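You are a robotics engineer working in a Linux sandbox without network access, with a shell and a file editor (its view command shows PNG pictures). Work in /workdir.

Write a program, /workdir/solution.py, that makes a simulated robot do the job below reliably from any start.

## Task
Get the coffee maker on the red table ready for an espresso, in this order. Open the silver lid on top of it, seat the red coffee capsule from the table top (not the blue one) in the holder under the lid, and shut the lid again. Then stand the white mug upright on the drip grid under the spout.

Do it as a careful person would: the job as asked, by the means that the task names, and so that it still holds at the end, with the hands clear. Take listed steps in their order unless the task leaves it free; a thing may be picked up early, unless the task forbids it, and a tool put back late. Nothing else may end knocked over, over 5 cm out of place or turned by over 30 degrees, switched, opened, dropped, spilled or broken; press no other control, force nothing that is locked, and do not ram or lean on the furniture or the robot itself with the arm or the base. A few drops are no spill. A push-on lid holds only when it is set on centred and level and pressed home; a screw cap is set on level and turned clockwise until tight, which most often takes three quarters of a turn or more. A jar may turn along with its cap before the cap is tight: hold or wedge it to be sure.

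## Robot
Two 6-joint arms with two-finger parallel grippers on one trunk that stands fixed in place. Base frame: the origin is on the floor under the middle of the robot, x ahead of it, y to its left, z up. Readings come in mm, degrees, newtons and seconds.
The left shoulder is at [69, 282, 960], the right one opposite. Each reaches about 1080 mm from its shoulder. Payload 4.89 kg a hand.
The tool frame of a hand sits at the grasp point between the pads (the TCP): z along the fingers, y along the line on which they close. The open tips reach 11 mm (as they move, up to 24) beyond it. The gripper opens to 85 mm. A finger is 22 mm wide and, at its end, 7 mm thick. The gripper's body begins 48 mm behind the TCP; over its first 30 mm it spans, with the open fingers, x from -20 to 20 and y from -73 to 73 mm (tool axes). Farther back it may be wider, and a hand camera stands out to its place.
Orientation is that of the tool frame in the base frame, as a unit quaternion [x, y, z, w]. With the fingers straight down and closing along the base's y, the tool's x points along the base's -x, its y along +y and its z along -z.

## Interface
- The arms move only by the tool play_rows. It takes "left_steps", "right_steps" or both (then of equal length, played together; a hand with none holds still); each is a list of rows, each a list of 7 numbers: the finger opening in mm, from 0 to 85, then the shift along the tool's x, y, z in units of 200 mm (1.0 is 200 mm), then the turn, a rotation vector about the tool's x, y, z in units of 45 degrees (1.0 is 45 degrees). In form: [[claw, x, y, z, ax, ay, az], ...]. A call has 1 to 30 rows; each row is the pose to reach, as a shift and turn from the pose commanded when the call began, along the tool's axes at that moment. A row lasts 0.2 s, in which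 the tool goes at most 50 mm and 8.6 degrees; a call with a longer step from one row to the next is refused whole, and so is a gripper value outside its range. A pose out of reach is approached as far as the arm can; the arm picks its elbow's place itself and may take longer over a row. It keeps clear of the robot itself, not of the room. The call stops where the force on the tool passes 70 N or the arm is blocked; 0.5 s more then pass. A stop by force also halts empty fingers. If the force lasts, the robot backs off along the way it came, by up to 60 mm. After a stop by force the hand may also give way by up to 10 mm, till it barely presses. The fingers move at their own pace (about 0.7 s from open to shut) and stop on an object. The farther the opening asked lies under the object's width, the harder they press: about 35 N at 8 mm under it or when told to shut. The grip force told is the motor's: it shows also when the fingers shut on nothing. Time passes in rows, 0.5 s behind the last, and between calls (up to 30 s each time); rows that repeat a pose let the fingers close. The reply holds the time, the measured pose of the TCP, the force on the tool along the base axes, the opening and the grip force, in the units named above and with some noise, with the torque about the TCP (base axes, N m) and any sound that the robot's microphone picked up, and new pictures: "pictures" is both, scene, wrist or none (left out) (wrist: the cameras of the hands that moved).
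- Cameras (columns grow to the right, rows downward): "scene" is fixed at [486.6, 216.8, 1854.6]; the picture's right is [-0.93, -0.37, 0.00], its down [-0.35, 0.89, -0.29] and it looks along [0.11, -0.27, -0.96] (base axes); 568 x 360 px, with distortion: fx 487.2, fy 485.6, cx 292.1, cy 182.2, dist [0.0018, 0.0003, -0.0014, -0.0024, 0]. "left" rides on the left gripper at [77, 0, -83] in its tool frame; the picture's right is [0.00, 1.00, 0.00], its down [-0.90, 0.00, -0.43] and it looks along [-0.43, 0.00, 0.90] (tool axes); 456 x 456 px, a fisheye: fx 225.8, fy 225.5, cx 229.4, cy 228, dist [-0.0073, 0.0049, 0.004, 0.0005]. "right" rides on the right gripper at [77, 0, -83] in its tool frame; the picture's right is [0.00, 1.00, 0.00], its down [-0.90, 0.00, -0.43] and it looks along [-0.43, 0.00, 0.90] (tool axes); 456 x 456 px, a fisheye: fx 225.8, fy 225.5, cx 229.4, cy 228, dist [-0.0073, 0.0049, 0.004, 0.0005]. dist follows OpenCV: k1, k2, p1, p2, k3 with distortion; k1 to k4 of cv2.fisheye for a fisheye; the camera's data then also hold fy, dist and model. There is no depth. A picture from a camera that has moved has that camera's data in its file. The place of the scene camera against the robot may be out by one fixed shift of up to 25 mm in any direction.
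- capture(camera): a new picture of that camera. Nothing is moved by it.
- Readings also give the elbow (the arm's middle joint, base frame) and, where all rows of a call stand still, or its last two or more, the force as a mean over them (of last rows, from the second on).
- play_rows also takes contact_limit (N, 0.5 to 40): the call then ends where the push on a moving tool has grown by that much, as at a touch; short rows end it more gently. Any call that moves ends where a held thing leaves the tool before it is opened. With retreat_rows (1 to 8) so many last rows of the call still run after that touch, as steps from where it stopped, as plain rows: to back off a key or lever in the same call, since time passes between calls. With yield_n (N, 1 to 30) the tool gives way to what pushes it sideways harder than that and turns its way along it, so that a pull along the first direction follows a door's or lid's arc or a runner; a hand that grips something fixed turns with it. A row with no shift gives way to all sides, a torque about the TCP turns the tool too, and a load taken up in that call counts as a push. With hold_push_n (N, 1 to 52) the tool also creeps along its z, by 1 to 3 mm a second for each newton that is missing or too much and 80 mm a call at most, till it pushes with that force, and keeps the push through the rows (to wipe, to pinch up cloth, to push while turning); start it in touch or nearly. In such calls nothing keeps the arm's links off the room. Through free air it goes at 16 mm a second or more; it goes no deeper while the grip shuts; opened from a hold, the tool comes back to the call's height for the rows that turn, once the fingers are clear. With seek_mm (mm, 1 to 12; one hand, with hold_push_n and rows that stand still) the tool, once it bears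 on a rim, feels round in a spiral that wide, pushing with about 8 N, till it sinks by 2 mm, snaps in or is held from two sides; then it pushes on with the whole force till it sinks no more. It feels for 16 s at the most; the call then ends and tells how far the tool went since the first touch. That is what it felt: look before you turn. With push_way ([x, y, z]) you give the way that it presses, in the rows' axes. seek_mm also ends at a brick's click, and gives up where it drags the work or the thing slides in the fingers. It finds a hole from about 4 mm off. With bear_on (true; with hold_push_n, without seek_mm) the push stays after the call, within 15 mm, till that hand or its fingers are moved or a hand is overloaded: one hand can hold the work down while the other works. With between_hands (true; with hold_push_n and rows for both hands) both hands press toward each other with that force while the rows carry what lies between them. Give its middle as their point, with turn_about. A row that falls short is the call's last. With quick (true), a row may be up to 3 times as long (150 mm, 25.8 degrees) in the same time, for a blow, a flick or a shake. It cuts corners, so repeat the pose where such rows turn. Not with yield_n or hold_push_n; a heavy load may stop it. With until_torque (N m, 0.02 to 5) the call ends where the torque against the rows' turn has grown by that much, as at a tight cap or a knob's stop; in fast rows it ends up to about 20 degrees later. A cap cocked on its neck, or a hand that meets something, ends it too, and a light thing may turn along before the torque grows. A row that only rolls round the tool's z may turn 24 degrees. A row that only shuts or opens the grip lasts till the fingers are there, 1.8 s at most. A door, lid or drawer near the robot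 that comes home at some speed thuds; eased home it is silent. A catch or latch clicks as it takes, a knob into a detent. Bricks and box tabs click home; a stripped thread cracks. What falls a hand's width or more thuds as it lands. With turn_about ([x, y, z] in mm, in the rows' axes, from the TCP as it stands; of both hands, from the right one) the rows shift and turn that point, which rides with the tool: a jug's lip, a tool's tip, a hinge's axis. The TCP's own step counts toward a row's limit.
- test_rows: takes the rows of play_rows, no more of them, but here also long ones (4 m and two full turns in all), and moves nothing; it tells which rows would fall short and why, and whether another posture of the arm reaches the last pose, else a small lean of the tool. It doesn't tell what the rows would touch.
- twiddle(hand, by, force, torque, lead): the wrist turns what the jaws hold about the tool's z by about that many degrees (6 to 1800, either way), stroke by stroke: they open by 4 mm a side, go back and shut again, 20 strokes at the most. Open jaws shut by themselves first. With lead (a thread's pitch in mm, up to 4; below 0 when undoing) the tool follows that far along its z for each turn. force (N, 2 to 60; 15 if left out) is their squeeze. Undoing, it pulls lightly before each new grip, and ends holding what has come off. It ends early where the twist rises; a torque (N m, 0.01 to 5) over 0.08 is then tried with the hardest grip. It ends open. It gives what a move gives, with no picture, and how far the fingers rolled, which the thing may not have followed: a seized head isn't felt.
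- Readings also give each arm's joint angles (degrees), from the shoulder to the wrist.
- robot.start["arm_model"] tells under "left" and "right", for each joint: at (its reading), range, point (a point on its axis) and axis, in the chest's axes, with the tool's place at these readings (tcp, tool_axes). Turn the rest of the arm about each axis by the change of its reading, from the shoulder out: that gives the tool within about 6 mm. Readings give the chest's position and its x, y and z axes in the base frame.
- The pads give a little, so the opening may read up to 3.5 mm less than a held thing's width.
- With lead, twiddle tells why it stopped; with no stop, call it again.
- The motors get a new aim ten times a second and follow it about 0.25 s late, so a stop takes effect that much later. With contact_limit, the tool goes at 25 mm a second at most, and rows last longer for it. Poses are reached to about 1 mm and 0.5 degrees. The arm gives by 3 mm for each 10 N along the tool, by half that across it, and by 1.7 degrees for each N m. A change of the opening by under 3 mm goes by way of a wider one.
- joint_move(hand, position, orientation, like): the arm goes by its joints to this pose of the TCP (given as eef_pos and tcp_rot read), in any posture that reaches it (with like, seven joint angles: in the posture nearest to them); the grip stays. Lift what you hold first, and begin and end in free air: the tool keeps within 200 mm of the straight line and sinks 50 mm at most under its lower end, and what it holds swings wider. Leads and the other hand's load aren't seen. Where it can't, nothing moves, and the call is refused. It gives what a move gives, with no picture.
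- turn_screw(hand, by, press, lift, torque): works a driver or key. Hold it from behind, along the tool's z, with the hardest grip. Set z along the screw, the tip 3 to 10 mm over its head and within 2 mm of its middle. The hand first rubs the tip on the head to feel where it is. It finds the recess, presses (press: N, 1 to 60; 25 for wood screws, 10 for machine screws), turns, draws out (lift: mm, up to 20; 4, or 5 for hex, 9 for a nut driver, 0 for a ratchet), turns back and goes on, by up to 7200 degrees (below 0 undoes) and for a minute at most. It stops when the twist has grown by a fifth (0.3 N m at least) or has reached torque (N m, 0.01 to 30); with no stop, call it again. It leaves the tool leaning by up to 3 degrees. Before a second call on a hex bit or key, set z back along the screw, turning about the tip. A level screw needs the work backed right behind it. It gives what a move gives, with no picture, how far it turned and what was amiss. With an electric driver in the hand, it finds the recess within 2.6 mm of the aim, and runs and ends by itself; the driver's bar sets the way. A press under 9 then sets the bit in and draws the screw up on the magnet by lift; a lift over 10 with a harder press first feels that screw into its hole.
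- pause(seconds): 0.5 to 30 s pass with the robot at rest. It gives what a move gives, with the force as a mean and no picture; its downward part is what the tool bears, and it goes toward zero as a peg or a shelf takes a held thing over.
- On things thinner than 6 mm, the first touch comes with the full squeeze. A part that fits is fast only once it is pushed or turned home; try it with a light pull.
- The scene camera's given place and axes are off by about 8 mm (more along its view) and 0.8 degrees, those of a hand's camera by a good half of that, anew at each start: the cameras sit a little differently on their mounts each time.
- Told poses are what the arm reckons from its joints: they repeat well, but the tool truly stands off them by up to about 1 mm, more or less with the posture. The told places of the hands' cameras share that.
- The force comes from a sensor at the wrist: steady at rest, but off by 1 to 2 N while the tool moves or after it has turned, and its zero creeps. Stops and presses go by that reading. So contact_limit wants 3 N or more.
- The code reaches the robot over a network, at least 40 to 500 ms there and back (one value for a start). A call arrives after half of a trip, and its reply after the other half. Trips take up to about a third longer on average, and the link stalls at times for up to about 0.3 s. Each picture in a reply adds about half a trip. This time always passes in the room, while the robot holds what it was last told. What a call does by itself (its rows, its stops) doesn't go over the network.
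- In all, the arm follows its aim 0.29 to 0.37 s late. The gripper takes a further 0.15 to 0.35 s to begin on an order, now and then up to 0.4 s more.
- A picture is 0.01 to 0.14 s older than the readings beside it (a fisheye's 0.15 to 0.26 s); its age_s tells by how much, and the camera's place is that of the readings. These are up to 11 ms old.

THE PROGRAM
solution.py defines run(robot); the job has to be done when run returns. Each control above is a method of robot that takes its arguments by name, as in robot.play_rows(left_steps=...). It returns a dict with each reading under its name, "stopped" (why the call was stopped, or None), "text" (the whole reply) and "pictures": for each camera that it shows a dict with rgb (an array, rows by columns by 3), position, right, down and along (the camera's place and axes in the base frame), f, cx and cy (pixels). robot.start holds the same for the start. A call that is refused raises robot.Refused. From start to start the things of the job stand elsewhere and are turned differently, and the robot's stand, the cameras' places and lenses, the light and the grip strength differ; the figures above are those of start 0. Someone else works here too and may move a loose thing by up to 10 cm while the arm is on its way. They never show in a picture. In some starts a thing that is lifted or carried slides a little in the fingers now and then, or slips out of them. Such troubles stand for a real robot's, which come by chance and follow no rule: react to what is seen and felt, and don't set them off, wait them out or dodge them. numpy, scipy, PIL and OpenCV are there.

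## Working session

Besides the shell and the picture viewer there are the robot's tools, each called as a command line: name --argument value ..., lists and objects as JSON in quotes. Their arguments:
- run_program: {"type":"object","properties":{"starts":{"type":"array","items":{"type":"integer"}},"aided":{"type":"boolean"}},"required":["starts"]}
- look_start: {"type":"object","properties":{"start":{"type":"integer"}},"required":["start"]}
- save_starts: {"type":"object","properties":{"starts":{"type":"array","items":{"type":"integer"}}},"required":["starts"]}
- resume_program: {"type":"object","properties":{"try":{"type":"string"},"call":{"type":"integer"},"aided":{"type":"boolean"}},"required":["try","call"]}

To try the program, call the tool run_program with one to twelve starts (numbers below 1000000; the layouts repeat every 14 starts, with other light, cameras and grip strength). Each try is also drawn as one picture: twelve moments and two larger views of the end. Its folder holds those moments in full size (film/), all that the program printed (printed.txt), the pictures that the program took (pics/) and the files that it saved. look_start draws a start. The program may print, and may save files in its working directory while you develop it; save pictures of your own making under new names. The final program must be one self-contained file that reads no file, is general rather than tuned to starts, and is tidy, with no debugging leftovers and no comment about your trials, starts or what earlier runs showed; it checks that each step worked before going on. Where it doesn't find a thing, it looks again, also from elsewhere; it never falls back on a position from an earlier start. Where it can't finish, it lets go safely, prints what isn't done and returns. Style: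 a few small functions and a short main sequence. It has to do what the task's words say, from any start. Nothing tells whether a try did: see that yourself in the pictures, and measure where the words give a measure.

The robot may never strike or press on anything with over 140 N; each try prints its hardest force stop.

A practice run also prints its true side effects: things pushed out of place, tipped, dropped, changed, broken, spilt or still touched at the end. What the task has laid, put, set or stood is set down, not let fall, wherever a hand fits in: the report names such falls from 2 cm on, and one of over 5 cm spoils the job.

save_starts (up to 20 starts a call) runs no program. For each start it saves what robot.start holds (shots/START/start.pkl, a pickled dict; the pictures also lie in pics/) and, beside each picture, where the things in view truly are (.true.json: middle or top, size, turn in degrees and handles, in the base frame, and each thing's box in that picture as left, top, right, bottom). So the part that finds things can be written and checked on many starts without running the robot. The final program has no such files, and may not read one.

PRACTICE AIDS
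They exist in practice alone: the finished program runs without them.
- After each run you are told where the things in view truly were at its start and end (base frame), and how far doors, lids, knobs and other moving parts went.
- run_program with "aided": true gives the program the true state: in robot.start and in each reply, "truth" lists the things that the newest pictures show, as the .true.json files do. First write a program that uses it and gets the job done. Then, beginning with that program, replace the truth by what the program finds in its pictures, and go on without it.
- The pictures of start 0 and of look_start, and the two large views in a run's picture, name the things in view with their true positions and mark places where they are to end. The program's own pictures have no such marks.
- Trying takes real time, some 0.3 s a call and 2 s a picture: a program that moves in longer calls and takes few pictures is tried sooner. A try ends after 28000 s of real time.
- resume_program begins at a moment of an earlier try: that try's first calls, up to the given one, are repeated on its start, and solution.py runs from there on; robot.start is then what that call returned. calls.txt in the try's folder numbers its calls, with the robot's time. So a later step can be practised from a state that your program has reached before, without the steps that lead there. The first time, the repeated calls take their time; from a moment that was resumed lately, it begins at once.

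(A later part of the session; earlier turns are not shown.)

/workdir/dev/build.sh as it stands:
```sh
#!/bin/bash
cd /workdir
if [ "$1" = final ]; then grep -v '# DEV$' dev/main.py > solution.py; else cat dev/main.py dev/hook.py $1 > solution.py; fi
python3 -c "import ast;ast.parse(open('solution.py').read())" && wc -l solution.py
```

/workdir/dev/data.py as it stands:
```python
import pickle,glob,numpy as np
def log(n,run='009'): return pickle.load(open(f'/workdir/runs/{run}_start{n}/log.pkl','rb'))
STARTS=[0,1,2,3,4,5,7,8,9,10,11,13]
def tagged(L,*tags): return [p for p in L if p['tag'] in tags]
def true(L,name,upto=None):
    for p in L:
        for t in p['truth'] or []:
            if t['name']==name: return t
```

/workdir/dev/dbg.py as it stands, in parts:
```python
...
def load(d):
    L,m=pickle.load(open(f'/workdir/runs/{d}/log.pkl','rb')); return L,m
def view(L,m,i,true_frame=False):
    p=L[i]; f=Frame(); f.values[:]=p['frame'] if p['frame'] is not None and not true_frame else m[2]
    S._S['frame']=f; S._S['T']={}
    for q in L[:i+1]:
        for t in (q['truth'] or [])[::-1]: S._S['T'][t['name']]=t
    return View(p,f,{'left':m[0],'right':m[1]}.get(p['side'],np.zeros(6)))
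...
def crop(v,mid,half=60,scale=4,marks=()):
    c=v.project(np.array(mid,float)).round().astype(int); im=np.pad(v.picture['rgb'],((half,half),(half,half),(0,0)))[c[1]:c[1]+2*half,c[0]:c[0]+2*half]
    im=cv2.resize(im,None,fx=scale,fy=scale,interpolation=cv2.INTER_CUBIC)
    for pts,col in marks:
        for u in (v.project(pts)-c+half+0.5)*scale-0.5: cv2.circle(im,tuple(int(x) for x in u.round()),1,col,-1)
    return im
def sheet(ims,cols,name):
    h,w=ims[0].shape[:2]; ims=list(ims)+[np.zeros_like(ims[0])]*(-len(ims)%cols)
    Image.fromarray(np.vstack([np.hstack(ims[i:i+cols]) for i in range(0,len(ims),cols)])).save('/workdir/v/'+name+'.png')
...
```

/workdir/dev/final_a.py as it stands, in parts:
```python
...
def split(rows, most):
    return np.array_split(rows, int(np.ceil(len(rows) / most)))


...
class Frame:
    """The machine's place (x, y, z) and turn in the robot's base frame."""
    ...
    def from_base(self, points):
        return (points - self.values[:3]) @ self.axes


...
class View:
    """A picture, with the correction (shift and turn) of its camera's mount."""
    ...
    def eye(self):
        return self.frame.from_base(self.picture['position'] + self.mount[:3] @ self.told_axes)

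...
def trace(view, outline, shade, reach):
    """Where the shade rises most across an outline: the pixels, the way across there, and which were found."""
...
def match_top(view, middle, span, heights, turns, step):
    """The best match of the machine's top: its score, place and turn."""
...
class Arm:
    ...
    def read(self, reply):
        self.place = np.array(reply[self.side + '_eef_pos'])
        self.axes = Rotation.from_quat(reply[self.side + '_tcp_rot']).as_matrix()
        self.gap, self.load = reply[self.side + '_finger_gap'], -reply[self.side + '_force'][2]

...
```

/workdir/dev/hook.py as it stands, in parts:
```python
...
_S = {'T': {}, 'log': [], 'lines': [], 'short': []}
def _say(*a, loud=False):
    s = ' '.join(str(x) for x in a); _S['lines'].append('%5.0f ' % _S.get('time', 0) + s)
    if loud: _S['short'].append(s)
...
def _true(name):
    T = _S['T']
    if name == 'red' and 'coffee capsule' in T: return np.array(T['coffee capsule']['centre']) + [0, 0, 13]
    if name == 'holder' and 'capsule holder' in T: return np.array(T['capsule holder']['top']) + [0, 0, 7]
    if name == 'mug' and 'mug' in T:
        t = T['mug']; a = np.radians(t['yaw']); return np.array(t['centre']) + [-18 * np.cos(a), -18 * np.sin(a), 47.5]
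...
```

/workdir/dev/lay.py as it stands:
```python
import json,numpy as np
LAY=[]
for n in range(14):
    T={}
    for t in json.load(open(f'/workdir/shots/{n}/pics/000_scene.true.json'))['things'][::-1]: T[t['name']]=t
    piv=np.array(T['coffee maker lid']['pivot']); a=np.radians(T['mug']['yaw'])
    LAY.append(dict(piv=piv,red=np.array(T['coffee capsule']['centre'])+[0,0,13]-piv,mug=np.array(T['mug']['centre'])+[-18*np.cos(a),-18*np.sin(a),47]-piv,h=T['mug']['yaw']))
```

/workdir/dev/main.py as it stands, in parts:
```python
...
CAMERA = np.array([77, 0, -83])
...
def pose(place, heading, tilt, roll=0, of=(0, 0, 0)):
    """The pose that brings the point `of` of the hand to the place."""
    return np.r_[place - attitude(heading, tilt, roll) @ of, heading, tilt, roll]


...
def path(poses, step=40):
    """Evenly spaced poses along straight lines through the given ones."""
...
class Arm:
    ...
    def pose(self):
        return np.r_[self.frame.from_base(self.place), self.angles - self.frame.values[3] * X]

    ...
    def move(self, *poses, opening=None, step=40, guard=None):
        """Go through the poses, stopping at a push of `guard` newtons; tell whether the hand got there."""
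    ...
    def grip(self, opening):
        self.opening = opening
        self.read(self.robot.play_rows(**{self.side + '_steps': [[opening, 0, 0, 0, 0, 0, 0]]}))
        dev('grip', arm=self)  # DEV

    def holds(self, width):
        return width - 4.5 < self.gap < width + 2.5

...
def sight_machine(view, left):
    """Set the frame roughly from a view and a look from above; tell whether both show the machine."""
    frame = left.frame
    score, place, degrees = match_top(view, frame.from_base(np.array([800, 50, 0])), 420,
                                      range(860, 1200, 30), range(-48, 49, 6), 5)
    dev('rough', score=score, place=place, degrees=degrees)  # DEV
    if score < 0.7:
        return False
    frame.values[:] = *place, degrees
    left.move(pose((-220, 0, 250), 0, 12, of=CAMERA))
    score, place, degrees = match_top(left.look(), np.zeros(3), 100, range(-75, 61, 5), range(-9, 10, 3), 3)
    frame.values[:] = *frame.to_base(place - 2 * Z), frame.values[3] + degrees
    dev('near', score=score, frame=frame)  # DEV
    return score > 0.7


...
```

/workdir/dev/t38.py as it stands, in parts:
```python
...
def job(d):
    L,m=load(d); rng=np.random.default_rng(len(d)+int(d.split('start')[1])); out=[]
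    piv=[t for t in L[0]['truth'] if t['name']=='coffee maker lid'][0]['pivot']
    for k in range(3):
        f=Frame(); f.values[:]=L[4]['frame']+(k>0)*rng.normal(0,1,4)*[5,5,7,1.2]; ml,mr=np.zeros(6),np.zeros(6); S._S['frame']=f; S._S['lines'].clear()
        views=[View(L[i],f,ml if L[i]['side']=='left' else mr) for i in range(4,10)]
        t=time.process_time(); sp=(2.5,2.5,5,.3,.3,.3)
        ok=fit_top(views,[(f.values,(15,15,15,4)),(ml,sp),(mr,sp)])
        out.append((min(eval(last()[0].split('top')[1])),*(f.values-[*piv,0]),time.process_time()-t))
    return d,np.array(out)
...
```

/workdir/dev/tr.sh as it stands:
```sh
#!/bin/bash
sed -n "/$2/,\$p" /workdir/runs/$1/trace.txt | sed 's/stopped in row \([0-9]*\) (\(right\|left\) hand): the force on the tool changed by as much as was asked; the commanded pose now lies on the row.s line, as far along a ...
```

View /workdir/runs/017_start104/film.png

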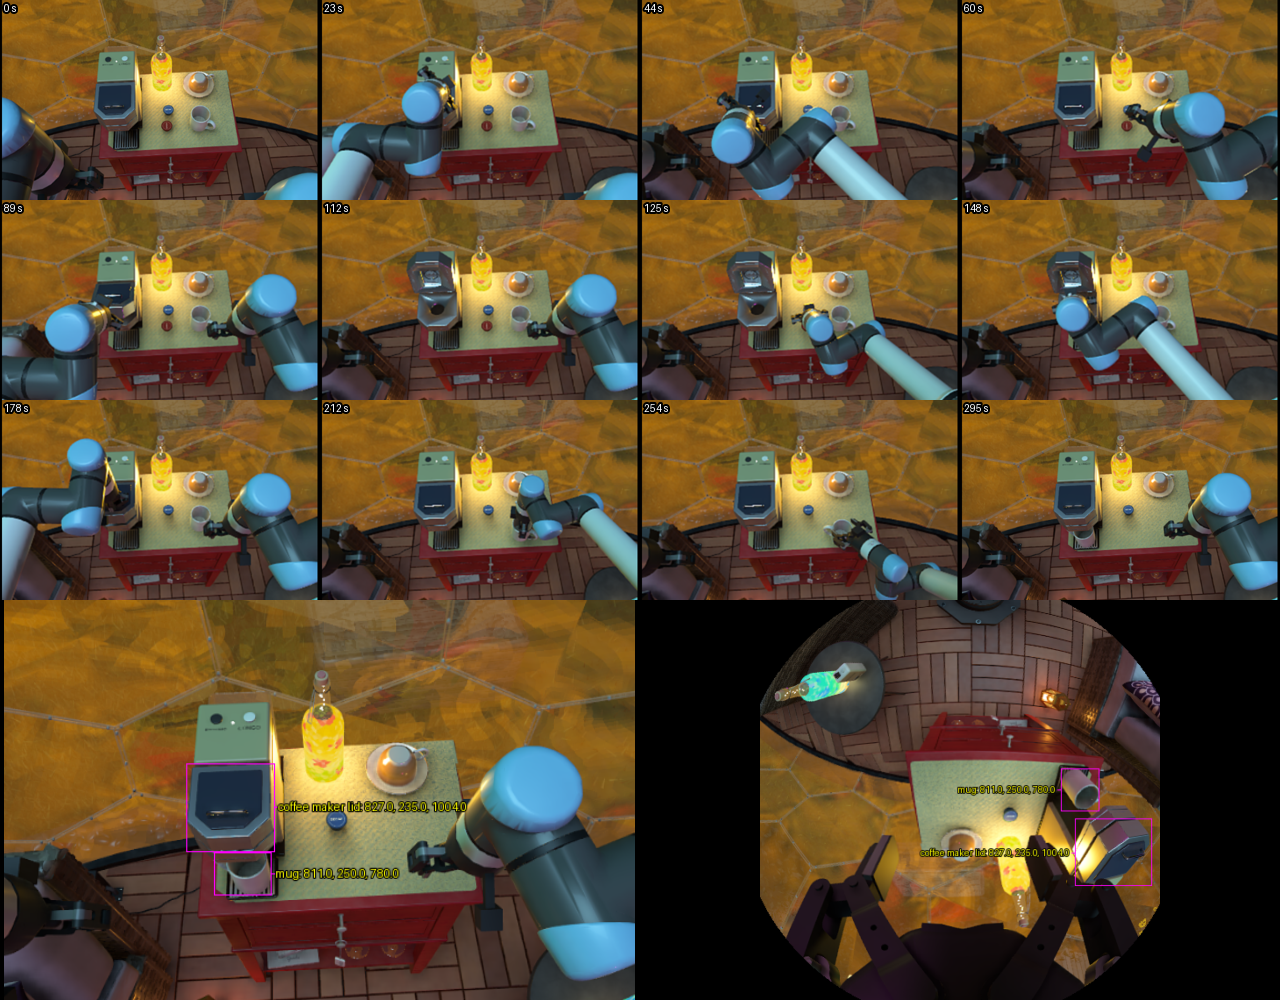

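```bash
cd /workdir/dev; cat > check.py <<'E'
"""check.py RUN: last look into the holder, and last look at the mug, of each try; counts of pictures."""
import sys,glob,json,re,numpy as np,cv2
from PIL import Image
tops,bots=[],[]
def proj(j,p):
    d=np.array([j['right'],j['down'],j['along']])@(np.array(p)-j['position']); r=np.hypot(*d[:2]); th=np.arctan2(r,d[2])
    return np.array([j['cx'],j['cy']])+j['f']*th*d[:2]/r
def cut(f,p,h,label):
    j=json.load(open(f[:-4]+'.json')); c=proj(j,p).round().astype(int); im=np.pad(np.array(Image.open(f).convert('RGB')),((h,h),(h,h),(0,0)))[c[1]:c[1]+2*h,c[0]:c[0]+2*h]
    im=np.ascontiguousarray(cv2.resize(im,(240,240),interpolation=cv2.INTER_CUBIC)[::-1,::-1]); cv2.putText(im,label,(4,18),0,0.6,(255,255,0),2); return im
for d in sorted(glob.glob(f'/workdir/runs/{sys.argv[1]}_start*'),key=lambda d:int(d.split('start')[1])):
    n=int(d.split('start')[1]); T=json.load(open(f'/workdir/shots/{n%14}/pics/000_scene.true.json'))['things']
    piv=np.array([t for t in T if t['name']=='coffee maker lid'][0]['pivot'])
    fs=sorted(glob.glob(d+'/pics/*_right.png'),key=lambda f:int(f.split('/')[-1].split('_')[0])); J=[json.load(open(f[:-4]+'.json')) for f in fs]
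    hold=[f for f,j in zip(fs,J) if abs(j['position'][2]-piv[2]-95)<12 and j['position'][1]-piv[1]>-135]
    low=[j['position'][2]-piv[2] for j in J]
    k=fs.index(hold[-1]) if hold else len(fs)
    print(n,'capsule approaches',sum(z<-195 for z in low[:k]),'holder looks',len(hold),'mug top grips',sum(-135<z<-100 for z in low[k:]),'side grips',sum(z<-195 for z in low[k:]),'left pics',len(glob.glob(d+'/pics/*_left.png')),open(d+'/printed.txt').read().strip()[:100])
    tops.append(cut(hold[-1],piv+[-76,0,-45],55,str(n)) if hold else np.zeros((240,240,3),np.uint8)); bots.append(cut(fs[-1],piv+[-87,0,-240],75,str(n)))
def rows(ims): ims=ims+[0*ims[0]]*(-len(ims)%6); return [np.hstack(ims[i:i+6]) for i in range(0,len(ims),6)]
Image.fromarray(np.vstack(rows(tops)+rows(bots))).save('/workdir/v/check.png')
E
python3 check.py 017
```

```text
100 capsule approaches 1 holder looks 1 mug top grips 1 side grips 1 left pics 7 
101 capsule approaches 1 holder looks 1 mug top grips 1 side grips 1 left pics 7 
102 capsule approaches 1 holder looks 1 mug top grips 1 side grips 1 left pics 7 
103 capsule approaches 1 holder looks 1 mug top grips 1 side grips 1 left pics 7 
104 capsule approaches 1 holder looks 1 mug top grips 1 side grips 1 left pics 7 
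105 capsule approaches 1 holder looks 1 mug top grips 1 side grips 1 left pics 7 
106 capsule approaches 1 holder looks 1 mug top grips 1 side grips 1 left pics 7 
107 capsule approaches 1 holder looks 1 mug top grips 1 side grips 1 left pics 7 
108 capsule approaches 2 holder looks 1 mug top grips 1 side grips 1 left pics 7 
109 capsule approaches 1 holder looks 1 mug top grips 1 side grips 1 left pics 7 
```

View /workdir/v/check.png

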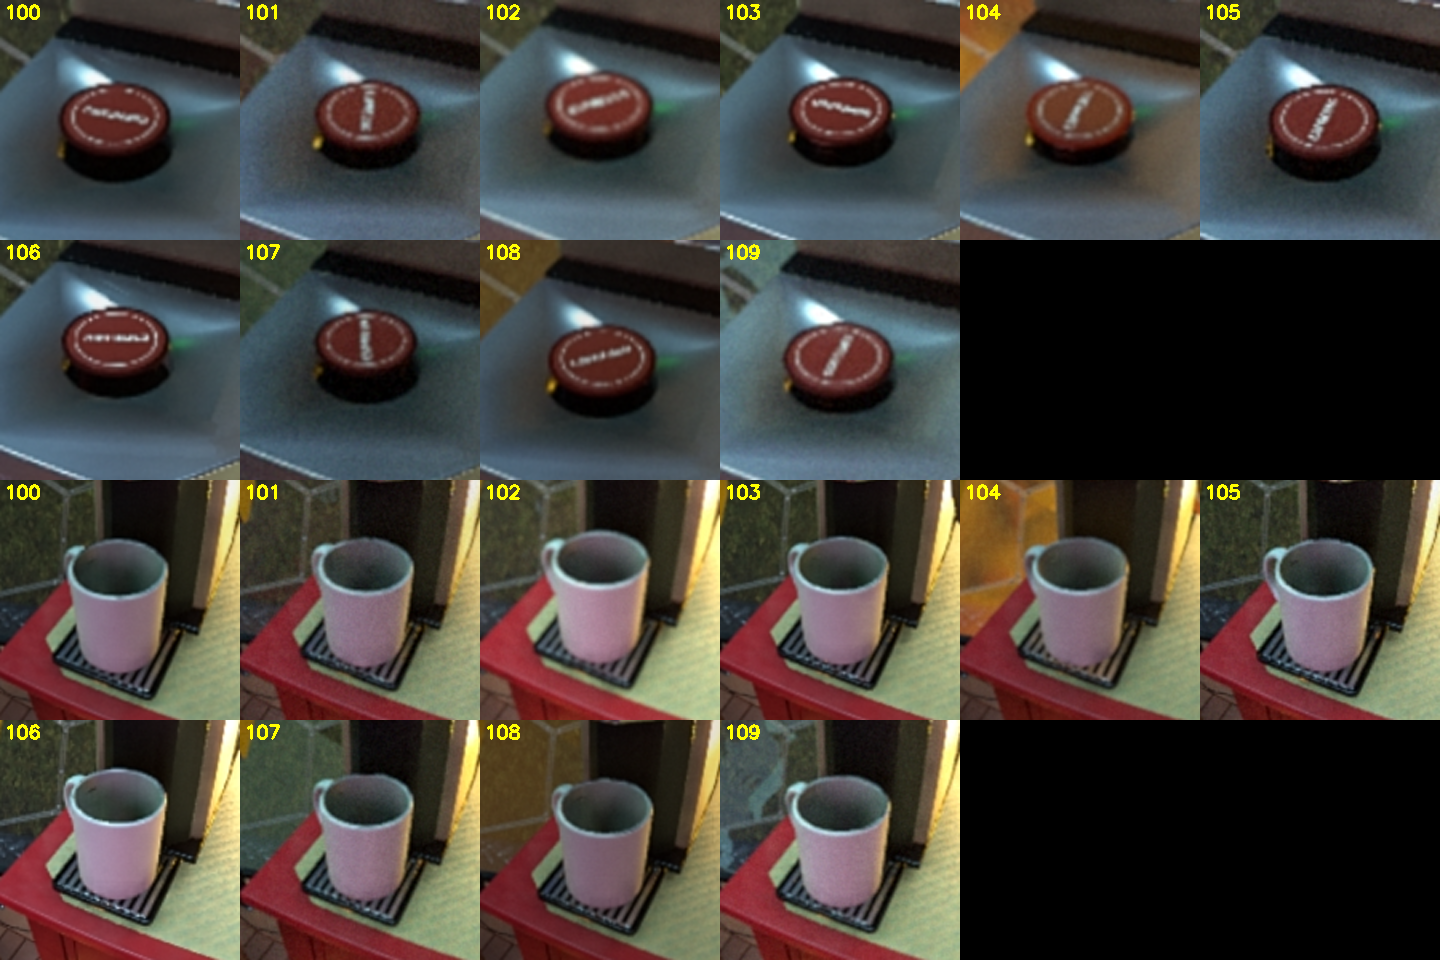

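```bash
cd /workdir; ls shots | wc -l; python3 - <<'E'
import re,glob,numpy as np
n=0
for f in sorted(glob.glob('runs/01[1-6]_*/trace.txt')):
    t0=None
    for l in open(f):
        m=re.match(r'\s*(\d+)\s+grip right (\d+) ([\d.]+)',l)
        if m:
            t0=int(m[1]) if int(m[2]) in (35,66,0) and float(m[3])>40 else None; prev=None; what='mug' if float(m[3])>70 else 'cap'; dist=0; pp=None
        m=re.match(r'\s*(\d+)\s+move right \[(.*?)\].*held \[(.*?)\] tilt (\d+)',l)
        if m and t0 is not None:
            p=np.array(m[2].split(),float); h=np.array(m[3].split(),float)
            if pp is not None: dist+=np.linalg.norm((p-pp)[:3])
            if prev is not None and np.linalg.norm(h-prev)>(4 if what=='mug' else 3): print(f[5:-10],what,'tilt',p[4],'t',tp-t0,'-',int(m[1])-t0,'dist %.0f'%dist,'at',p[:3],'slide %.0f'%np.linalg.norm(h-prev))
            prev,pp,tp=h,p,int(m[1])
E
```

```text
20
013_start15 mug tilt 62.0 t 14 - 17 dist 175 at [-107.8  -79.1 -201.8] slide 5
013_start21 cap tilt 37.0 t 2 - 6 dist 170 at [ -95.5 -171.1    0. ] slide 4
014_start15 mug tilt 0.0 t 8 - 12 dist 65 at [ -86.8 -379.8 -208.1] slide 4
014_start17 mug tilt 62.0 t 12 - 16 dist 179 at [ -99.6 -152.6 -204.3] slide 4
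014_start20 cap tilt 37.0 t 2 - 5 dist 175 at [-9.380e+01 -1.705e+02 -1.000e-01] slide 5
014_start31 cap tilt 37.0 t 6 - 15 dist 350 at [-79.7  -0.8  -3.2] slide 6
015_start31 cap tilt 37.0 t 2 - 6 dist 178 at [ -94.1 -171.6    0.2] slide 4
016_start17 cap tilt 37.0 t 5 - 14 dist 349 at [-79.1  -0.7  -3. ] slide 5
016_start17 mug tilt 0.0 t 2 - 6 dist 60 at [ -40.1 -329.4 -206.8] slide 20
016_start17 mug tilt 62.0 t 3 - 6 dist 60 at [ -93.6 -271.6 -203.2] slide 26
016_start31 mug tilt 0.0 t 6 - 9 dist 109 at [ -86.1 -330.4 -206.1] slide 20
016_start36 cap tilt 37.0 t 7 - 15 dist 369 at [-79.6  -1.2  -3.6] slide 4
```

save_starts --starts '[200,201,202,203,204,205,206,207,208,209,210,211,212,213,214,215,216,217,218,219]'

```text
shots/200: start.pkl, pics/000_scene.true.json, pics/000_right.true.json, pics/000_left.true.json
shots/201: start.pkl, pics/000_scene.true.json, pics/000_right.true.json, pics/000_left.true.json
shots/202: start.pkl, pics/000_scene.true.json, pics/000_right.true.json, pics/000_left.true.json
shots/203: start.pkl, pics/000_scene.true.json, pics/000_right.true.json, pics/000_left.true.json
shots/204: start.pkl, pics/000_scene.true.json, pics/000_right.true.json, pics/000_left.true.json
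shots/205: start.pkl, pics/000_scene.true.json, pics/000_right.true.json, pics/000_left.true.json
shots/206: start.pkl, pics/000_scene.true.json, pics/000_right.true.json, pics/000_left.true.json
shots/207: start.pkl, pics/000_scene.true.json, pics/000_right.true.json, pics/000_left.true.json
shots/208: start.pkl, pics/000_scene.true.json, pics/000_right.true.json, pics/000_left.true.json
shots/209: start.pkl, pics/000_scene.true.json, pics/000_right.true.json, pics/000_left.true.json
shots/210: start.pkl, pics/000_scene.true.json, pics/000_right.true.json, pics/000_left.true.json
shots/211: start.pkl, pics/000_scene.true.json, pics/000_right.true.json, pics/000_left.true.json
shots/212: start.pkl, pics/000_scene.true.json, pics/000_right.true.json, pics/000_left.true.json
shots/213: start.pkl, pics/000_scene.true.json, pics/000_right.true.json, pics/000_left.true.json
shots/214: start.pkl, pics/000_scene.true.json, pics/000_right.true.json, pics/000_left.true.json
shots/215: start.pkl, pics/000_scene.true.json, pics/000_right.true.json, pics/000_left.true.json
shots/216: start.pkl, pics/000_scene.true.json, pics/000_right.true.json, pics/000_left.true.json
shots/217: start.pkl, pics/000_scene.true.json, pics/000_right.true.json, pics/000_left.true.json
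shots/218: start.pkl, pics/000_scene.true.json, pics/000_right.true.json, pics/000_left.true.json
shots/219: start.pkl, pics/000_scene.true.json, pics/000_right.true.json, pics/000_left.true.json
```

save_starts --starts '[220,221,222,223,224,225,226,227,228,229,230,231,232,233,234,235,236,237,238,239]'

```text
shots/220: start.pkl, pics/000_scene.true.json, pics/000_right.true.json, pics/000_left.true.json
shots/221: start.pkl, pics/000_scene.true.json, pics/000_right.true.json, pics/000_left.true.json
shots/222: start.pkl, pics/000_scene.true.json, pics/000_right.true.json, pics/000_left.true.json
shots/223: start.pkl, pics/000_scene.true.json, pics/000_right.true.json, pics/000_left.true.json
shots/224: start.pkl, pics/000_scene.true.json, pics/000_right.true.json, pics/000_left.true.json
shots/225: start.pkl, pics/000_scene.true.json, pics/000_right.true.json, pics/000_left.true.json
shots/226: start.pkl, pics/000_scene.true.json, pics/000_right.true.json, pics/000_left.true.json
shots/227: start.pkl, pics/000_scene.true.json, pics/000_right.true.json, pics/000_left.true.json
shots/228: start.pkl, pics/000_scene.true.json, pics/000_right.true.json, pics/000_left.true.json
shots/229: start.pkl, pics/000_scene.true.json, pics/000_right.true.json, pics/000_left.true.json
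shots/230: start.pkl, pics/000_scene.true.json, pics/000_right.true.json, pics/000_left.true.json
shots/231: start.pkl, pics/000_scene.true.json, pics/000_right.true.json, pics/000_left.true.json
shots/232: start.pkl, pics/000_scene.true.json, pics/000_right.true.json, pics/000_left.true.json
shots/233: start.pkl, pics/000_scene.true.json, pics/000_right.true.json, pics/000_left.true.json
shots/234: start.pkl, pics/000_scene.true.json, pics/000_right.true.json, pics/000_left.true.json
shots/235: start.pkl, pics/000_scene.true.json, pics/000_right.true.json, pics/000_left.true.json
shots/236: start.pkl, pics/000_scene.true.json, pics/000_right.true.json, pics/000_left.true.json
shots/237: start.pkl, pics/000_scene.true.json, pics/000_right.true.json, pics/000_left.true.json
shots/238: start.pkl, pics/000_scene.true.json, pics/000_right.true.json, pics/000_left.true.json
shots/239: start.pkl, pics/000_scene.true.json, pics/000_right.true.json, pics/000_left.true.json
```

```bash
cd /workdir/dev; ./build.sh >/dev/null; cat > t39.py <<'E'
from dbg import *
import multiprocessing as mp,json,os
cv2.setNumThreads(1)
def job(n):
    st=pickle.load(open(f'../shots/{n}/start.pkl','rb')); f=Frame()
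    piv=[t for t in json.load(open(f'../shots/{n}/pics/000_scene.true.json'))['things'] if t['name']=='coffee maker lid']
    s,p,d=match_top(View(st['pictures']['scene'],f),np.array([800,50,0.]),420,range(860,1200,30),range(-48,49,6),5)
    return n,round(s,2),(p-piv[0]['pivot']).round().tolist() if piv else None,d
with mp.Pool(2) as P: R=P.map(job,sorted(int(x) for x in os.listdir('../shots')))
print(sorted(r[1] for r in R)); print([r for r in R if r[1]<0.78 or r[2] is None or max(map(abs,r[2]))>35 or r[3]])
E
OMP_NUM_THREADS=1 python3 t39.py; cp final_a.py ../solution.py
```

```text
[0.68, 0.78, 0.81, 0.81, 0.81, 0.82, 0.82, 0.82, 0.82, 0.82, 0.82, 0.82, 0.82, 0.82, 0.83, 0.83, 0.83, 0.83, 0.83, 0.83, 0.84, 0.84, 0.84, 0.84, 0.84, 0.84, 0.84, 0.84, 0.84, 0.85, 0.85, 0.86, 0.86, 0.86, 0.86, 0.86, 0.86, 0.86, 0.86, 0.86, 0.87, 0.87, 0.87, 0.87, 0.87, 0.87, 0.87, 0.87, 0.87, 0.88, 0.88, 0.88, 0.88, 0.88, 0.88, 0.88, 0.88, 0.89, 0.89, 0.9]
[(5, 0.85, [-10.0, 5.0, 46.0], 0), (8, 0.86, [-25.0, 15.0, 46.0], 0), (200, 0.84, [15.0, -10.0, 46.0], 0), (202, 0.68, [5.0, -20.0, 16.0], 0), (219, 0.87, [-30.0, -5.0, 46.0], 0), (224, 0.88, [0.0, -10.0, 46.0], 0)]
```

```bash
cd /workdir/dev; python3 - <<'E'
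s=open('main.py').read()
def rep(a,b):
    global s
    assert s.count(a)==1,(s.count(a),a)
    s=s.replace(a,b)
rep("    left.move(pose((-220, 0, 250), 0, 12, of=CAMERA))\n","    left.move(pose((-220, 0, 250), 0, 12, of=CAMERA), guard=12)\n")
open('main.py','w').write(s)
E
cat > inject1.py <<'E'

# fault injection: lose the capsule once, at a place that depends on the layout
_move0 = Arm.move
def _move1(self, *poses, **k):
    if self.side == 'right' and self.opening == 35 and not _S.get('hit') and self.holds(47):
        v = int(round(_S['T']['mug']['yaw'])) % 4 if 'v' not in _S else _S['v']; _S['v'] = v
        n = _S['n'] = _S.get('n', 0) + 1
        when = {0: (1, 0.4), 1: (1, 1.0), 2: (2, 0.5), 3: (3, 0.93)}[v]
        if n == when[0]:
            P = path([self.pose, *poses], 5); _move0(self, P[int(when[1] * (len(P) - 1))], **k)
            _S['hit'] = 1; self.grip(60); self.grip(35); _say('INJECT', v, self.pose[:3], loud=True)
    return _move0(self, *poses, **k)
Arm.move = _move1
def stand_mug(l, r): pass
E
./build.sh dev/inject1.py; python3 - <<'E'
from lay import LAY
print([(n,int(round(l['h']))%4) for n,l in enumerate(LAY)])
E
```

```text
894 solution.py
[(0, 0), (1, 0), (2, 2), (3, 1), (4, 2), (5, 1), (6, 3), (7, 0), (8, 2), (9, 3), (10, 3), (11, 1), (12, 3), (13, 3)]
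```

View /workdir/shots/202/pics/000_scene.png

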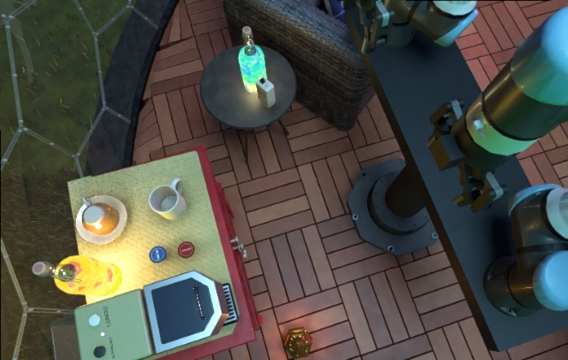

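run_program --starts '[202,203,204,207,213,205]' --aided true

```text
start 202: the program ran to its end; ended at 311 s after 119 calls; force stops 0; side effects: capsule espresso tipped; picture: runs/020_start202/film.png
truly, at the start (base frame, mm): coffee maker lid middle [828.0, 235.0, 1003.0], turned to -0.0 degrees (shut 0.0, open 100.0); coffee capsule middle [852.0, 61.0, 734.0], turned -1.0 degrees; mug middle [853.0, -92.0, 769.0], turned -129.0 degrees; coffee maker cup stand top [808.0, 234.0, 732.0], turned -90.0 degrees
truly, at the end (base frame, mm): coffee maker lid middle [825.0, 235.0, 1021.0], turned to 14.7 degrees (shut 0.0, open 100.0); mug middle [853.0, -92.0, 769.0], turned -129.0 degrees; coffee maker cup stand top [808.0, 234.0, 732.0], turned -90.0 degrees; espresso button middle [994.0, 265.0, 1027.0], slid to -0.0 (shut 0.0, open 2.0); lungo button middle [994.0, 205.0, 1028.0], slid to -0.0 (shut 0.0, open 2.0); capsule coffee maker middle [937.0, 234.0, 873.0], turned -90.0 degrees; yellow bottle lamp button middle [1084.0, 71.0, 1035.0], slid to -0.0 (shut 0.0, open 2.0); water tank middle [1075.0, 234.0, 852.0], turned -90.0 degrees
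truly, parts that move: coffee maker lid turns from 0 (shut) to 100 (open) degrees: -0 at the start, -0 to 97.8 on the way, 14.7 at the end; lungo button slides from 0 (shut) to 2 (open) mm: -0 at the start, -0 to -0 on the way, -0 at the end; espresso button slides from 0 (shut) to 2 (open) mm: -0 at the start, -0 to -0 on the way, -0 at the end; yellow bottle lamp button slides from 0 (shut) to 2 (open) mm: -0 at the start, -0 to -0 on the way, -0 at the end; upper red drawer slides from 0 (shut) to 240 (open) mm: 0 at the start, 0 to 0 on the way, 0 at the end; lower red drawer slides from 0 (shut) to 240 (open) mm: 0 at the start, 0 to 0 on the way, 0 at the end
Not done: shut the lid, stand the mug on the grid (the lid did not go down fully).
cal [-0.3 -0.6  0.5 -0.4] | red [ -41. -174.] [0.6 0.1] | INJECT 3 [-90.7  -0.7  -0.3] |   move right [-79.6  -2.   -7.8  14.   37.    0. ] off [ 0.2 -0.4 11.8] gap 34.9 F [-0.1, -0.8, 0.0] guard 5 stopped in row 2: T |   move left [-119.9   -0.7   61.7    0.     8.     0. ] off [ 4.1 -0.7 13.1] gap 0.0 F [0.8, 1.3, 1.3] guard 12 stopped in row 20 (left hand): T | lid 1.4 False [ 3.   1.8  0.5 -1.5] 15.0 | lid 14.8 True [-0.7 -0.1  0.8 -0.4] 15.0 |   move left [-120.     0.3   61.1    0.     8.     0. ] off [ 3.9  0.3 12.5] gap 0.0 F [1.0, 1.2, 1.5] guard 12 stopped in row 20 (left hand): T | lid 0.5 False [ 3.7  2.6  0.5 -1.4] 14.8 | lid 14.7 True [-0.9 -0.1  0.7 -0.3] 14.8 |   move left [-120.1   -0.3   61.     0.     8.     0. ] off [ 3.8 -0.3 12.4] gap 0.0 F [0.4, 0.7, 2.0] guard 12 stopped in row 20 (left hand): T | lid -0.4 False [ 3.7  2.5  0.5 -1.1] 14.7 | lid 14.5 True [-0.8 -0.

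start 203: the program ran to its end; ended at 255 s after 115 calls; force stops 0; side effects: none; picture: runs/020_start203/film.png
truly, at the start (base frame, mm): coffee maker lid middle [778.0, 185.0, 1003.0], turned to -0.0 degrees (shut 0.0, open 100.0); coffee capsule middle [752.0, -8.0, 734.0], turned 0.0 degrees; mug middle [805.0, -206.0, 769.0], turned -96.0 degrees; coffee maker cup stand top [758.0, 184.0, 732.0], turned -90.0 degrees
truly, at the end (base frame, mm): coffee maker lid middle [777.0, 185.0, 1004.0], turned to 0.9 degrees (shut 0.0, open 100.0); mug middle [805.0, -206.0, 769.0], turned -96.0 degrees; coffee maker cup stand top [758.0, 184.0, 732.0], turned -90.0 degrees
truly, parts that move: coffee maker lid turns from 0 (shut) to 100 (open) degrees: -0 at the start, -0 to 97.1 on the way, 0.9 at the end; lungo button slides from 0 (shut) to 2 (open) mm: -0 at the start, -0 to -0 on the way, -0 at the end; espresso button slides from 0 (shut) to 2 (open) mm: -0 at the start, -0 to -0 on the way, -0 at the end; yellow bottle lamp button slides from 0 (shut) to 2 (open) mm: -0 at the start, -0 to -0 on the way, -0 at the end; upper red drawer slides from 0 (shut) to 240 (open) mm: 0 at the start, 0 to 0 on the way, 0 at the end; lower red drawer slides from 0 (shut) to 240 (open) mm: 0 at the start, 0 to 0 on the way, 0 at the end
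cal [ 0.3 -0.5 -0.7 -0.1] | red [ -93. -192.] [0.4 0.2] | INJECT 0 [ -96.3 -193.3 -228.5] | red [ -92. -193.] [ 1.  -0.4] | lid 1.1 True [ 0.2 -0.6 -0.8 -0. ] 0.9

start 204: the program ran to its end; ended at 252 s after 117 calls; force stops 0; side effects: none; picture: runs/020_start204/film.png
truly, at the start (base frame, mm): coffee maker lid middle [828.0, 135.0, 1003.0], turned to -0.0 degrees (shut 0.0, open 100.0); coffee capsule middle [793.0, -81.0, 734.0], turned 112.0 degrees; mug middle [844.0, -244.0, 769.0], turned -94.0 degrees; coffee maker cup stand top [808.0, 134.0, 732.0], turned -90.0 degrees
truly, at the end (base frame, mm): coffee maker lid middle [827.0, 135.0, 1004.0], turned to 0.9 degrees (shut 0.0, open 100.0); mug middle [844.0, -244.0, 769.0], turned -94.0 degrees; coffee maker cup stand top [808.0, 134.0, 732.0], turned -90.0 degrees
truly, parts that move: coffee maker lid turns from 0 (shut) to 100 (open) degrees: -0 at the start, -0 to 96.8 on the way, 0.9 at the end; lungo button slides from 0 (shut) to 2 (open) mm: -0 at the start, -0 to -0 on the way, -0 at the end; espresso button slides from 0 (shut) to 2 (open) mm: -0 at the start, -0 to -0 on the way, -0 at the end; yellow bottle lamp button slides from 0 (shut) to 2 (open) mm: -0 at the start, -0 to -0 on the way, -0 at the end; upper red drawer slides from 0 (shut) to 240 (open) mm: 0 at the start, 0 to 0 on the way, 0 at the end; lower red drawer slides from 0 (shut) to 240 (open) mm: 0 at the start, 0 to 0 on the way, 0 at the end
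cal [-1.4 -0.2  0.7 -0.1] | red [-101. -216.] [-0.8  0.3] | SOUND heard: thud | INJECT 2 [ -99.5 -193.8  -84.1] | red [ -96. -193.] [-1.   0.7] | lid 1.1 True [-1.8 -0.2  0.8  0. ] 0.9

start 207: the program ran to its end; ended at 258 s after 115 calls; force stops 0; side effects: none; picture: runs/020_start207/film.png
truly, at the start (base frame, mm): coffee maker lid middle [728.0, 135.0, 1003.0], turned to -0.0 degrees (shut 0.0, open 100.0); coffee capsule middle [746.0, -37.0, 734.0], turned 177.0 degrees; mug middle [772.0, -275.0, 770.0], turned -63.0 degrees; coffee maker cup stand top [708.0, 134.0, 732.0], turned -90.0 degrees
truly, at the end (base frame, mm): coffee maker lid middle [728.0, 135.0, 1004.0], turned to 0.9 degrees (shut 0.0, open 100.0); mug middle [772.0, -275.0, 770.0], turned -63.0 degrees; coffee maker cup stand top [709.0, 134.0, 732.0], turned -90.0 degrees
truly, parts that move: coffee maker lid turns from 0 (shut) to 100 (open) degrees: -0 at the start, -0 to 97.7 on the way, 0.9 at the end; lungo button slides from 0 (shut) to 2 (open) mm: -0 at the start, -0 to -0 on the way, -0 at the end; espresso button slides from 0 (shut) to 2 (open) mm: -0 at the start, -0 to -0 on the way, -0 at the end; yellow bottle lamp button slides from 0 (shut) to 2 (open) mm: -0 at the start, -0 to -0 on the way, -0 at the end; upper red drawer slides from 0 (shut) to 240 (open) mm: 0 at the start, 0 to 0 on the way, 0 at the end; lower red drawer slides from 0 (shut) to 240 (open) mm: 0 at the start, 0 to 0 on the way, 0 at the end
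cal [ 0.6 -0.4 -0.7 -0.3] | red [ -48. -172.] [ 1.2 -0.4] | SOUND heard: thud | INJECT 1 [ -51.  -172.8 -168.2] | red [ -48. -172.] [ 0.7 -0.3] | lid 1.0 True [ 0.6 -0.3 -0.7 -0.3] 0.9

start 213: the program ran to its end; ended at 286 s after 119 calls; force stops 0; side effects: none; picture: runs/020_start213/film.png
truly, at the start (base frame, mm): coffee maker lid middle [728.0, 135.0, 1003.0], turned to -0.0 degrees (shut 0.0, open 100.0); coffee capsule middle [750.0, -3.0, 734.0], turned -158.0 degrees; mug middle [807.0, -212.0, 769.0], turned -119.0 degrees; coffee maker cup stand top [708.0, 134.0, 732.0], turned -90.0 degrees
truly, at the end (base frame, mm): coffee maker lid middle [727.0, 135.0, 1004.0], turned to 0.9 degrees (shut 0.0, open 100.0); mug middle [807.0, -212.0, 769.0], turned -119.0 degrees; coffee maker cup stand top [708.0, 134.0, 732.0], turned -90.0 degrees
truly, parts that move: coffee maker lid turns from 0 (shut) to 100 (open) degrees: -0 at the start, -0 to 97.6 on the way, 0.9 at the end; espresso button slides from 0 (shut) to 2 (open) mm: -0 at the start, -0 to -0 on the way, -0 at the end; lungo button slides from 0 (shut) to 2 (open) mm: -0 at the start, -0 to -0 on the way, -0 at the end; yellow bottle lamp button slides from 0 (shut) to 2 (open) mm: -0 at the start, -0 to -0 on the way, -0 at the end; upper red drawer slides from 0 (shut) to 240 (open) mm: 0 at the start, 0 to 0 on the way, 0 at the end; lower red drawer slides from 0 (shut) to 240 (open) mm: 0 at the start, 0 to 0 on the way, 0 at the end
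cal [-0.1 -0.6  1.6  0.2] | red [ -45. -138.] [ 0.4 -0.5] | SOUND heard: thud | INJECT 1 [ -48.6 -138.8 -168.8] | red [ -44. -139.] [ 0.9 -1. ] | lid 0.9 True [-0.8 -0.7  1.5  0.2] 0.9

start 205: the program ran to its end; ended at 201 s after 97 calls; force stops 0; side effects: capsule espresso tipped; picture: runs/020_start205/film.png
truly, at the start (base frame, mm): coffee maker lid middle [778.0, 185.0, 1003.0], turned to -0.0 degrees (shut 0.0, open 100.0); coffee capsule middle [735.0, 45.0, 734.0], turned 34.0 degrees; mug middle [770.0, -104.0, 769.0], turned 3.0 degrees; coffee maker cup stand top [758.0, 184.0, 732.0], turned -90.0 degrees
truly, at the end (base frame, mm): coffee maker lid middle [832.0, 185.0, 1093.0], turned to 97.0 degrees (shut 0.0, open 100.0); coffee capsule middle [767.0, 185.0, 977.0], turned -17.0 degrees; capsule holder top [769.0, 185.0, 958.0], turned -90.0 degrees; mug middle [770.0, -104.0, 769.0], turned 3.0 degrees; coffee maker cup stand top [758.0, 184.0, 732.0], turned -90.0 degrees; yellow bottle lamp button middle [1034.0, 21.0, 1035.0], slid to -0.0 (shut 0.0, open 2.0); lungo button middle [944.0, 155.0, 1028.0], slid to -0.0 (shut 0.0, open 2.0); espresso button middle [944.0, 215.0, 1027.0], slid to -0.0 (shut 0.0, open 2.0); capsule coffee maker middle [887.0, 184.0, 873.0], turned -90.0 degrees; yellow bottle lamp middle [1034.0, 20.0, 878.0], turned -70.0 degrees; coffee capsule middle [880.0, 0.0, 735.0], turned -90.0 degrees; coffee cup middle [1021.0, -166.0, 762.0], turned -68.0 degrees
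truly, parts that move: coffee maker lid turns from 0 (shut) to 100 (open) degrees: -0 at the start, -0 to 97.1 on the way, 97 at the end; lungo button slides from 0 (shut) to 2 (open) mm: -0 at the start, -0 to -0 on the way, -0 at the end; espresso button slides from 0 (shut) to 2 (open) mm: -0 at the start, -0 to -0 on the way, -0 at the end; yellow bottle lamp button slides from 0 (shut) to 2 (open) mm: -0 at the start, -0 to -0 on the way, -0 at the end; upper red drawer slides from 0 (shut) to 240 (open) mm: 0 at the start, 0 to 0 on the way, 0 at the end; lower red drawer slides from 0 (shut) to 240 (open) mm: 0 at the start, 0 to 0 on the way, 0 at the end
Not done: seat the red capsule, shut the lid, stand the mug on the grid (it is not to be seen on the table).
cal [-0.6 -0.2  0.6 -0.3] | red [-109. -140.] [-0.2  0.4] | INJECT 3 [-91.6  -0.6  -0.7] |   move right [-80.1  -2.2 -10.2  14.   37.    0. ] off [-0.2 -0.6  9.4] gap 35.5 F [-0.9, -0.5, 0.3] guard 5 stopped in row 2: T
```

```bash
cd /workdir; cp dev/final_a.py solution.py; head -12 runs/020_start202/trace.txt | cut -c1-120; for r in 020_start202 020_start205; do dev/tr.sh $r INJECT | head -14 | cut -c1-170; done; cd dev; ./build.sh >/dev/null; cat > t40.py <<'E'
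from dbg import *
ims=[]
for d in '020_start202','020_start205','020_start203':
    L,m=load(d); k=0
    for i,p in enumerate(L):
        v=view(L,m,i) if i>3 else None
        if v and 85<v.eye[2]<140 and v.eye[0]<-180 and v.eye[1]>-135 and S._true('red') is not None and v.frame.from_base(S._true('red'))[2]>-100 and k<4:
            t=S._S['T']['coffee capsule']; print(d,i,p['side'],v.frame.from_base(np.array(t['centre'])),{a:t[a] for a in t if a not in('centre','name','box')})
            ims.append(crop(v,(-76,0,-45),50,4)[::-1,::-1]); k+=1
sheet(ims,4,'t40')
E
python3 t40.py; cp final_a.py ../solution.py
```

```text
    0 rough 0.68 [ 900.  215. 1040.] 0
    0 rough 0.62 [ 860.  235. 1040.] 0
    0 rough 0.61 [1044.1 -311.5 1130. ] 6
    5   move left [ 379.7  420.1 1300.3    0.    25.     0. ] off [-0.3  0.1  0.3] gap 85.3 F [0.2, -1.3, 0.5] guard Non
    8   move right [ 379.9 -419.7 1300.2    0.    25.     0. ] off [-0.1  0.3  0.2] gap 85.3 F [0.6, 0.3, -0.4] guard No
    8 rough 0.68 [ 900.  215. 1040.] 0
    8 rough 0.60 [ 855.  245. 1040.] 0
    8 rough 0.66 [ 875.  210. 1040.] 0
   14   move left [ 520.7  179.9 1299.7    0.    15.     0. ] off [ 0.7 -0.1 -0.3] gap 85.3 F [-0.1, -0.5, 0.0] guard No
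   17   move right [ 518.6 -179.7 1299.5    0.    15.     0. ] off [-1.4  0.3 -0.5] gap 85.3 F [0.2, -0.5, -0.6] guard N
   17 rough 0.68 [ 900.  215. 1040.] 0
   17 rough 0.81 [ 865.  235. 1040.] 0
 185 INJECT 3 [-90.7 -0.7 -0.3]
 187 move right [-79.8 -1.6 -3.8 14. 37. 0. ] off [-0.1 -0.7 -0.2] gap 34.9 F [0.1, 0.4, 0.0] guard 8 
 188 move right [-79.6 -2. -7.8 14. 37. 0. ] off [ 0.2 -0.4 11.8] gap 34.9 F [-0.1, -0.8, 0.0] guard 5 stopped in row 2: T
 190 grip right 60 60.1
 192 move right [-89.8 -1.5 31.6 14. 37. 0. ] off [-0.2 0.3 -0.2] gap 60.1 F [0.2, -0.5, -0.8] 
 192 travel [ 0. -70. 40.] [0. 0. 0.] cost max 439 sum 547
 196 move right [-126.4 -25.4 58.2 22. 28. 0. ] off [-0.5 -0.4 0.4] gap 85.3 F [0.1, -0.7, -0.2] 
 196 find red [-71. 1.9 -39. ] score 0.68 share 0.71 r 23.1 OK err [ 6.8 2.8 -4.5] pic 21
 196 travel [0. 0. 0.] [0. 0. 0.] cost max 0 sum 0
 200 move right [-248.3 -330.4 99.2 0. 10. 0. ] off [ 1.7 -0.4 -0.8] gap 85.3 F [-0.9, -0.7, -0.3] 
 200 DONE seat the red capsule
 203 move left [ 20.2 0.1 199.4 0. 32. 0. ] off [-1.4 0.1 0.3] gap 0.0 F [0.2, 0.9, -0.7] 
 207 move left [ 37.7 -0.3 148.9 0. 32. 0. ] off [ 1.1 -0.3 -0.2] gap 0.0 F [-0.2, 0.1, 0.6] guard 6 
 216 move left [-119.9 -0.7 61.7 0. 8. 0. ] off [ 4.1 -0.7 13.1] gap 0.0 F [0.8, 1.3, 1.3] guard 12 stopped in row 20 (left hand): T
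 158 INJECT 3 [-91.6 -0.6 -0.7]
 160 move right [-79.9 -1.6 -3.2 14. 37. 0. ] off [-0.2 -0.6 0.4] gap 34.8 F [0.4, 0.6, 0.5] guard 8 
 162 move right [-80.1 -2.2 -10.2 14. 37. 0. ] off [-0.2 -0.6 9.4] gap 35.5 F [-0.9, -0.5, 0.3] guard 5 stopped in row 2: T
 163 grip right 60 60.3
 165 move right [-90.1 -2.1 30.4 14. 37. 0. ] off [-0.1 0. 0.5] gap 60.3 F [-0.4, 0.1, -0.5] 
 165 travel [ 0. 0. 80.] [0. 0. 0.] cost max 96 sum 235
 167 move right [-125.5 -24.8 57.6 22. 28. 0. ] off [ 0.3 0.2 -0.3] gap 85.1 F [0.4, -0.8, -0.2] 
 167 travel [0. 0. 0.] [0. 0. 0.] cost max 0 sum 0
 170 move right [-119.1 -44.6 58.1 45. 28. 0. ] off [ 0.3 -0.2 0.2] gap 85.1 F [0.7, -1.1, -1.1] 
 170 travel [0. 0. 0.] [0. 0. 0.] cost max 0 sum 0
 173 move right [-250. -330.2 100.6 0. 10. 0. ] off [ 0. -0.2 0.6] gap 85.1 F [2.0, -0.9, 1.4] 
 176 move left [-129.3 -0.4 69.8 0. 15. 0. ] off [-0.2 -0.4 -0. ] gap 85.1 F [-0.5, 1.4, 1.8] 
 176 find holder [-95.2 7.7 -59. ] score 0.58 share 0.44 r 26.1 no err [-19.8 7.9 0.6] pic 17
 178 move left [-113. 19.8 70.6 -25. 15. 0. ] off [0.1 0.3 0.8] gap 85.1 F [-0.9, 0.5, 2.8] 
020_start202 21 right [-77.7  -0.9 -47.5] {'size': [47.0, 47.0, 26.0], 'yaw': 75.0, 'tilt': 73, 'foot_top_z': [942.0, 1012.0]}
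020_start205 15 right [-77.4  -0.1 -47.6] {'size': [47.0, 47.0, 26.0], 'yaw': -17.0, 'tilt': 73, 'foot_top_z': [948.0, 1006.0]}
020_start205 16 right [-77.4  -0.1 -47.6] {'size': [47.0, 47.0, 26.0], 'yaw': -17.0, 'tilt': 73, 'foot_top_z': [948.0, 1006.0]}
020_start205 17 left [-77.4  -0.1 -47.6] {'size': [47.0, 47.0, 26.0], 'yaw': -17.0, 'tilt': 73, 'foot_top_z': [948.0, 1006.0]}
020_start205 18 left [-77.4  -0.1 -47.6] {'size': [47.0, 47.0, 26.0], 'yaw': -17.0, 'tilt': 73, 'foot_top_z': [948.0, 1006.0]}
020_start203 22 right [-76.3   0.5 -52.3] {'size': [47.0, 47.0, 26.0], 'yaw': 3.0, 'tilt': 0, 'foot_top_z': [958.0, 985.0]}
```

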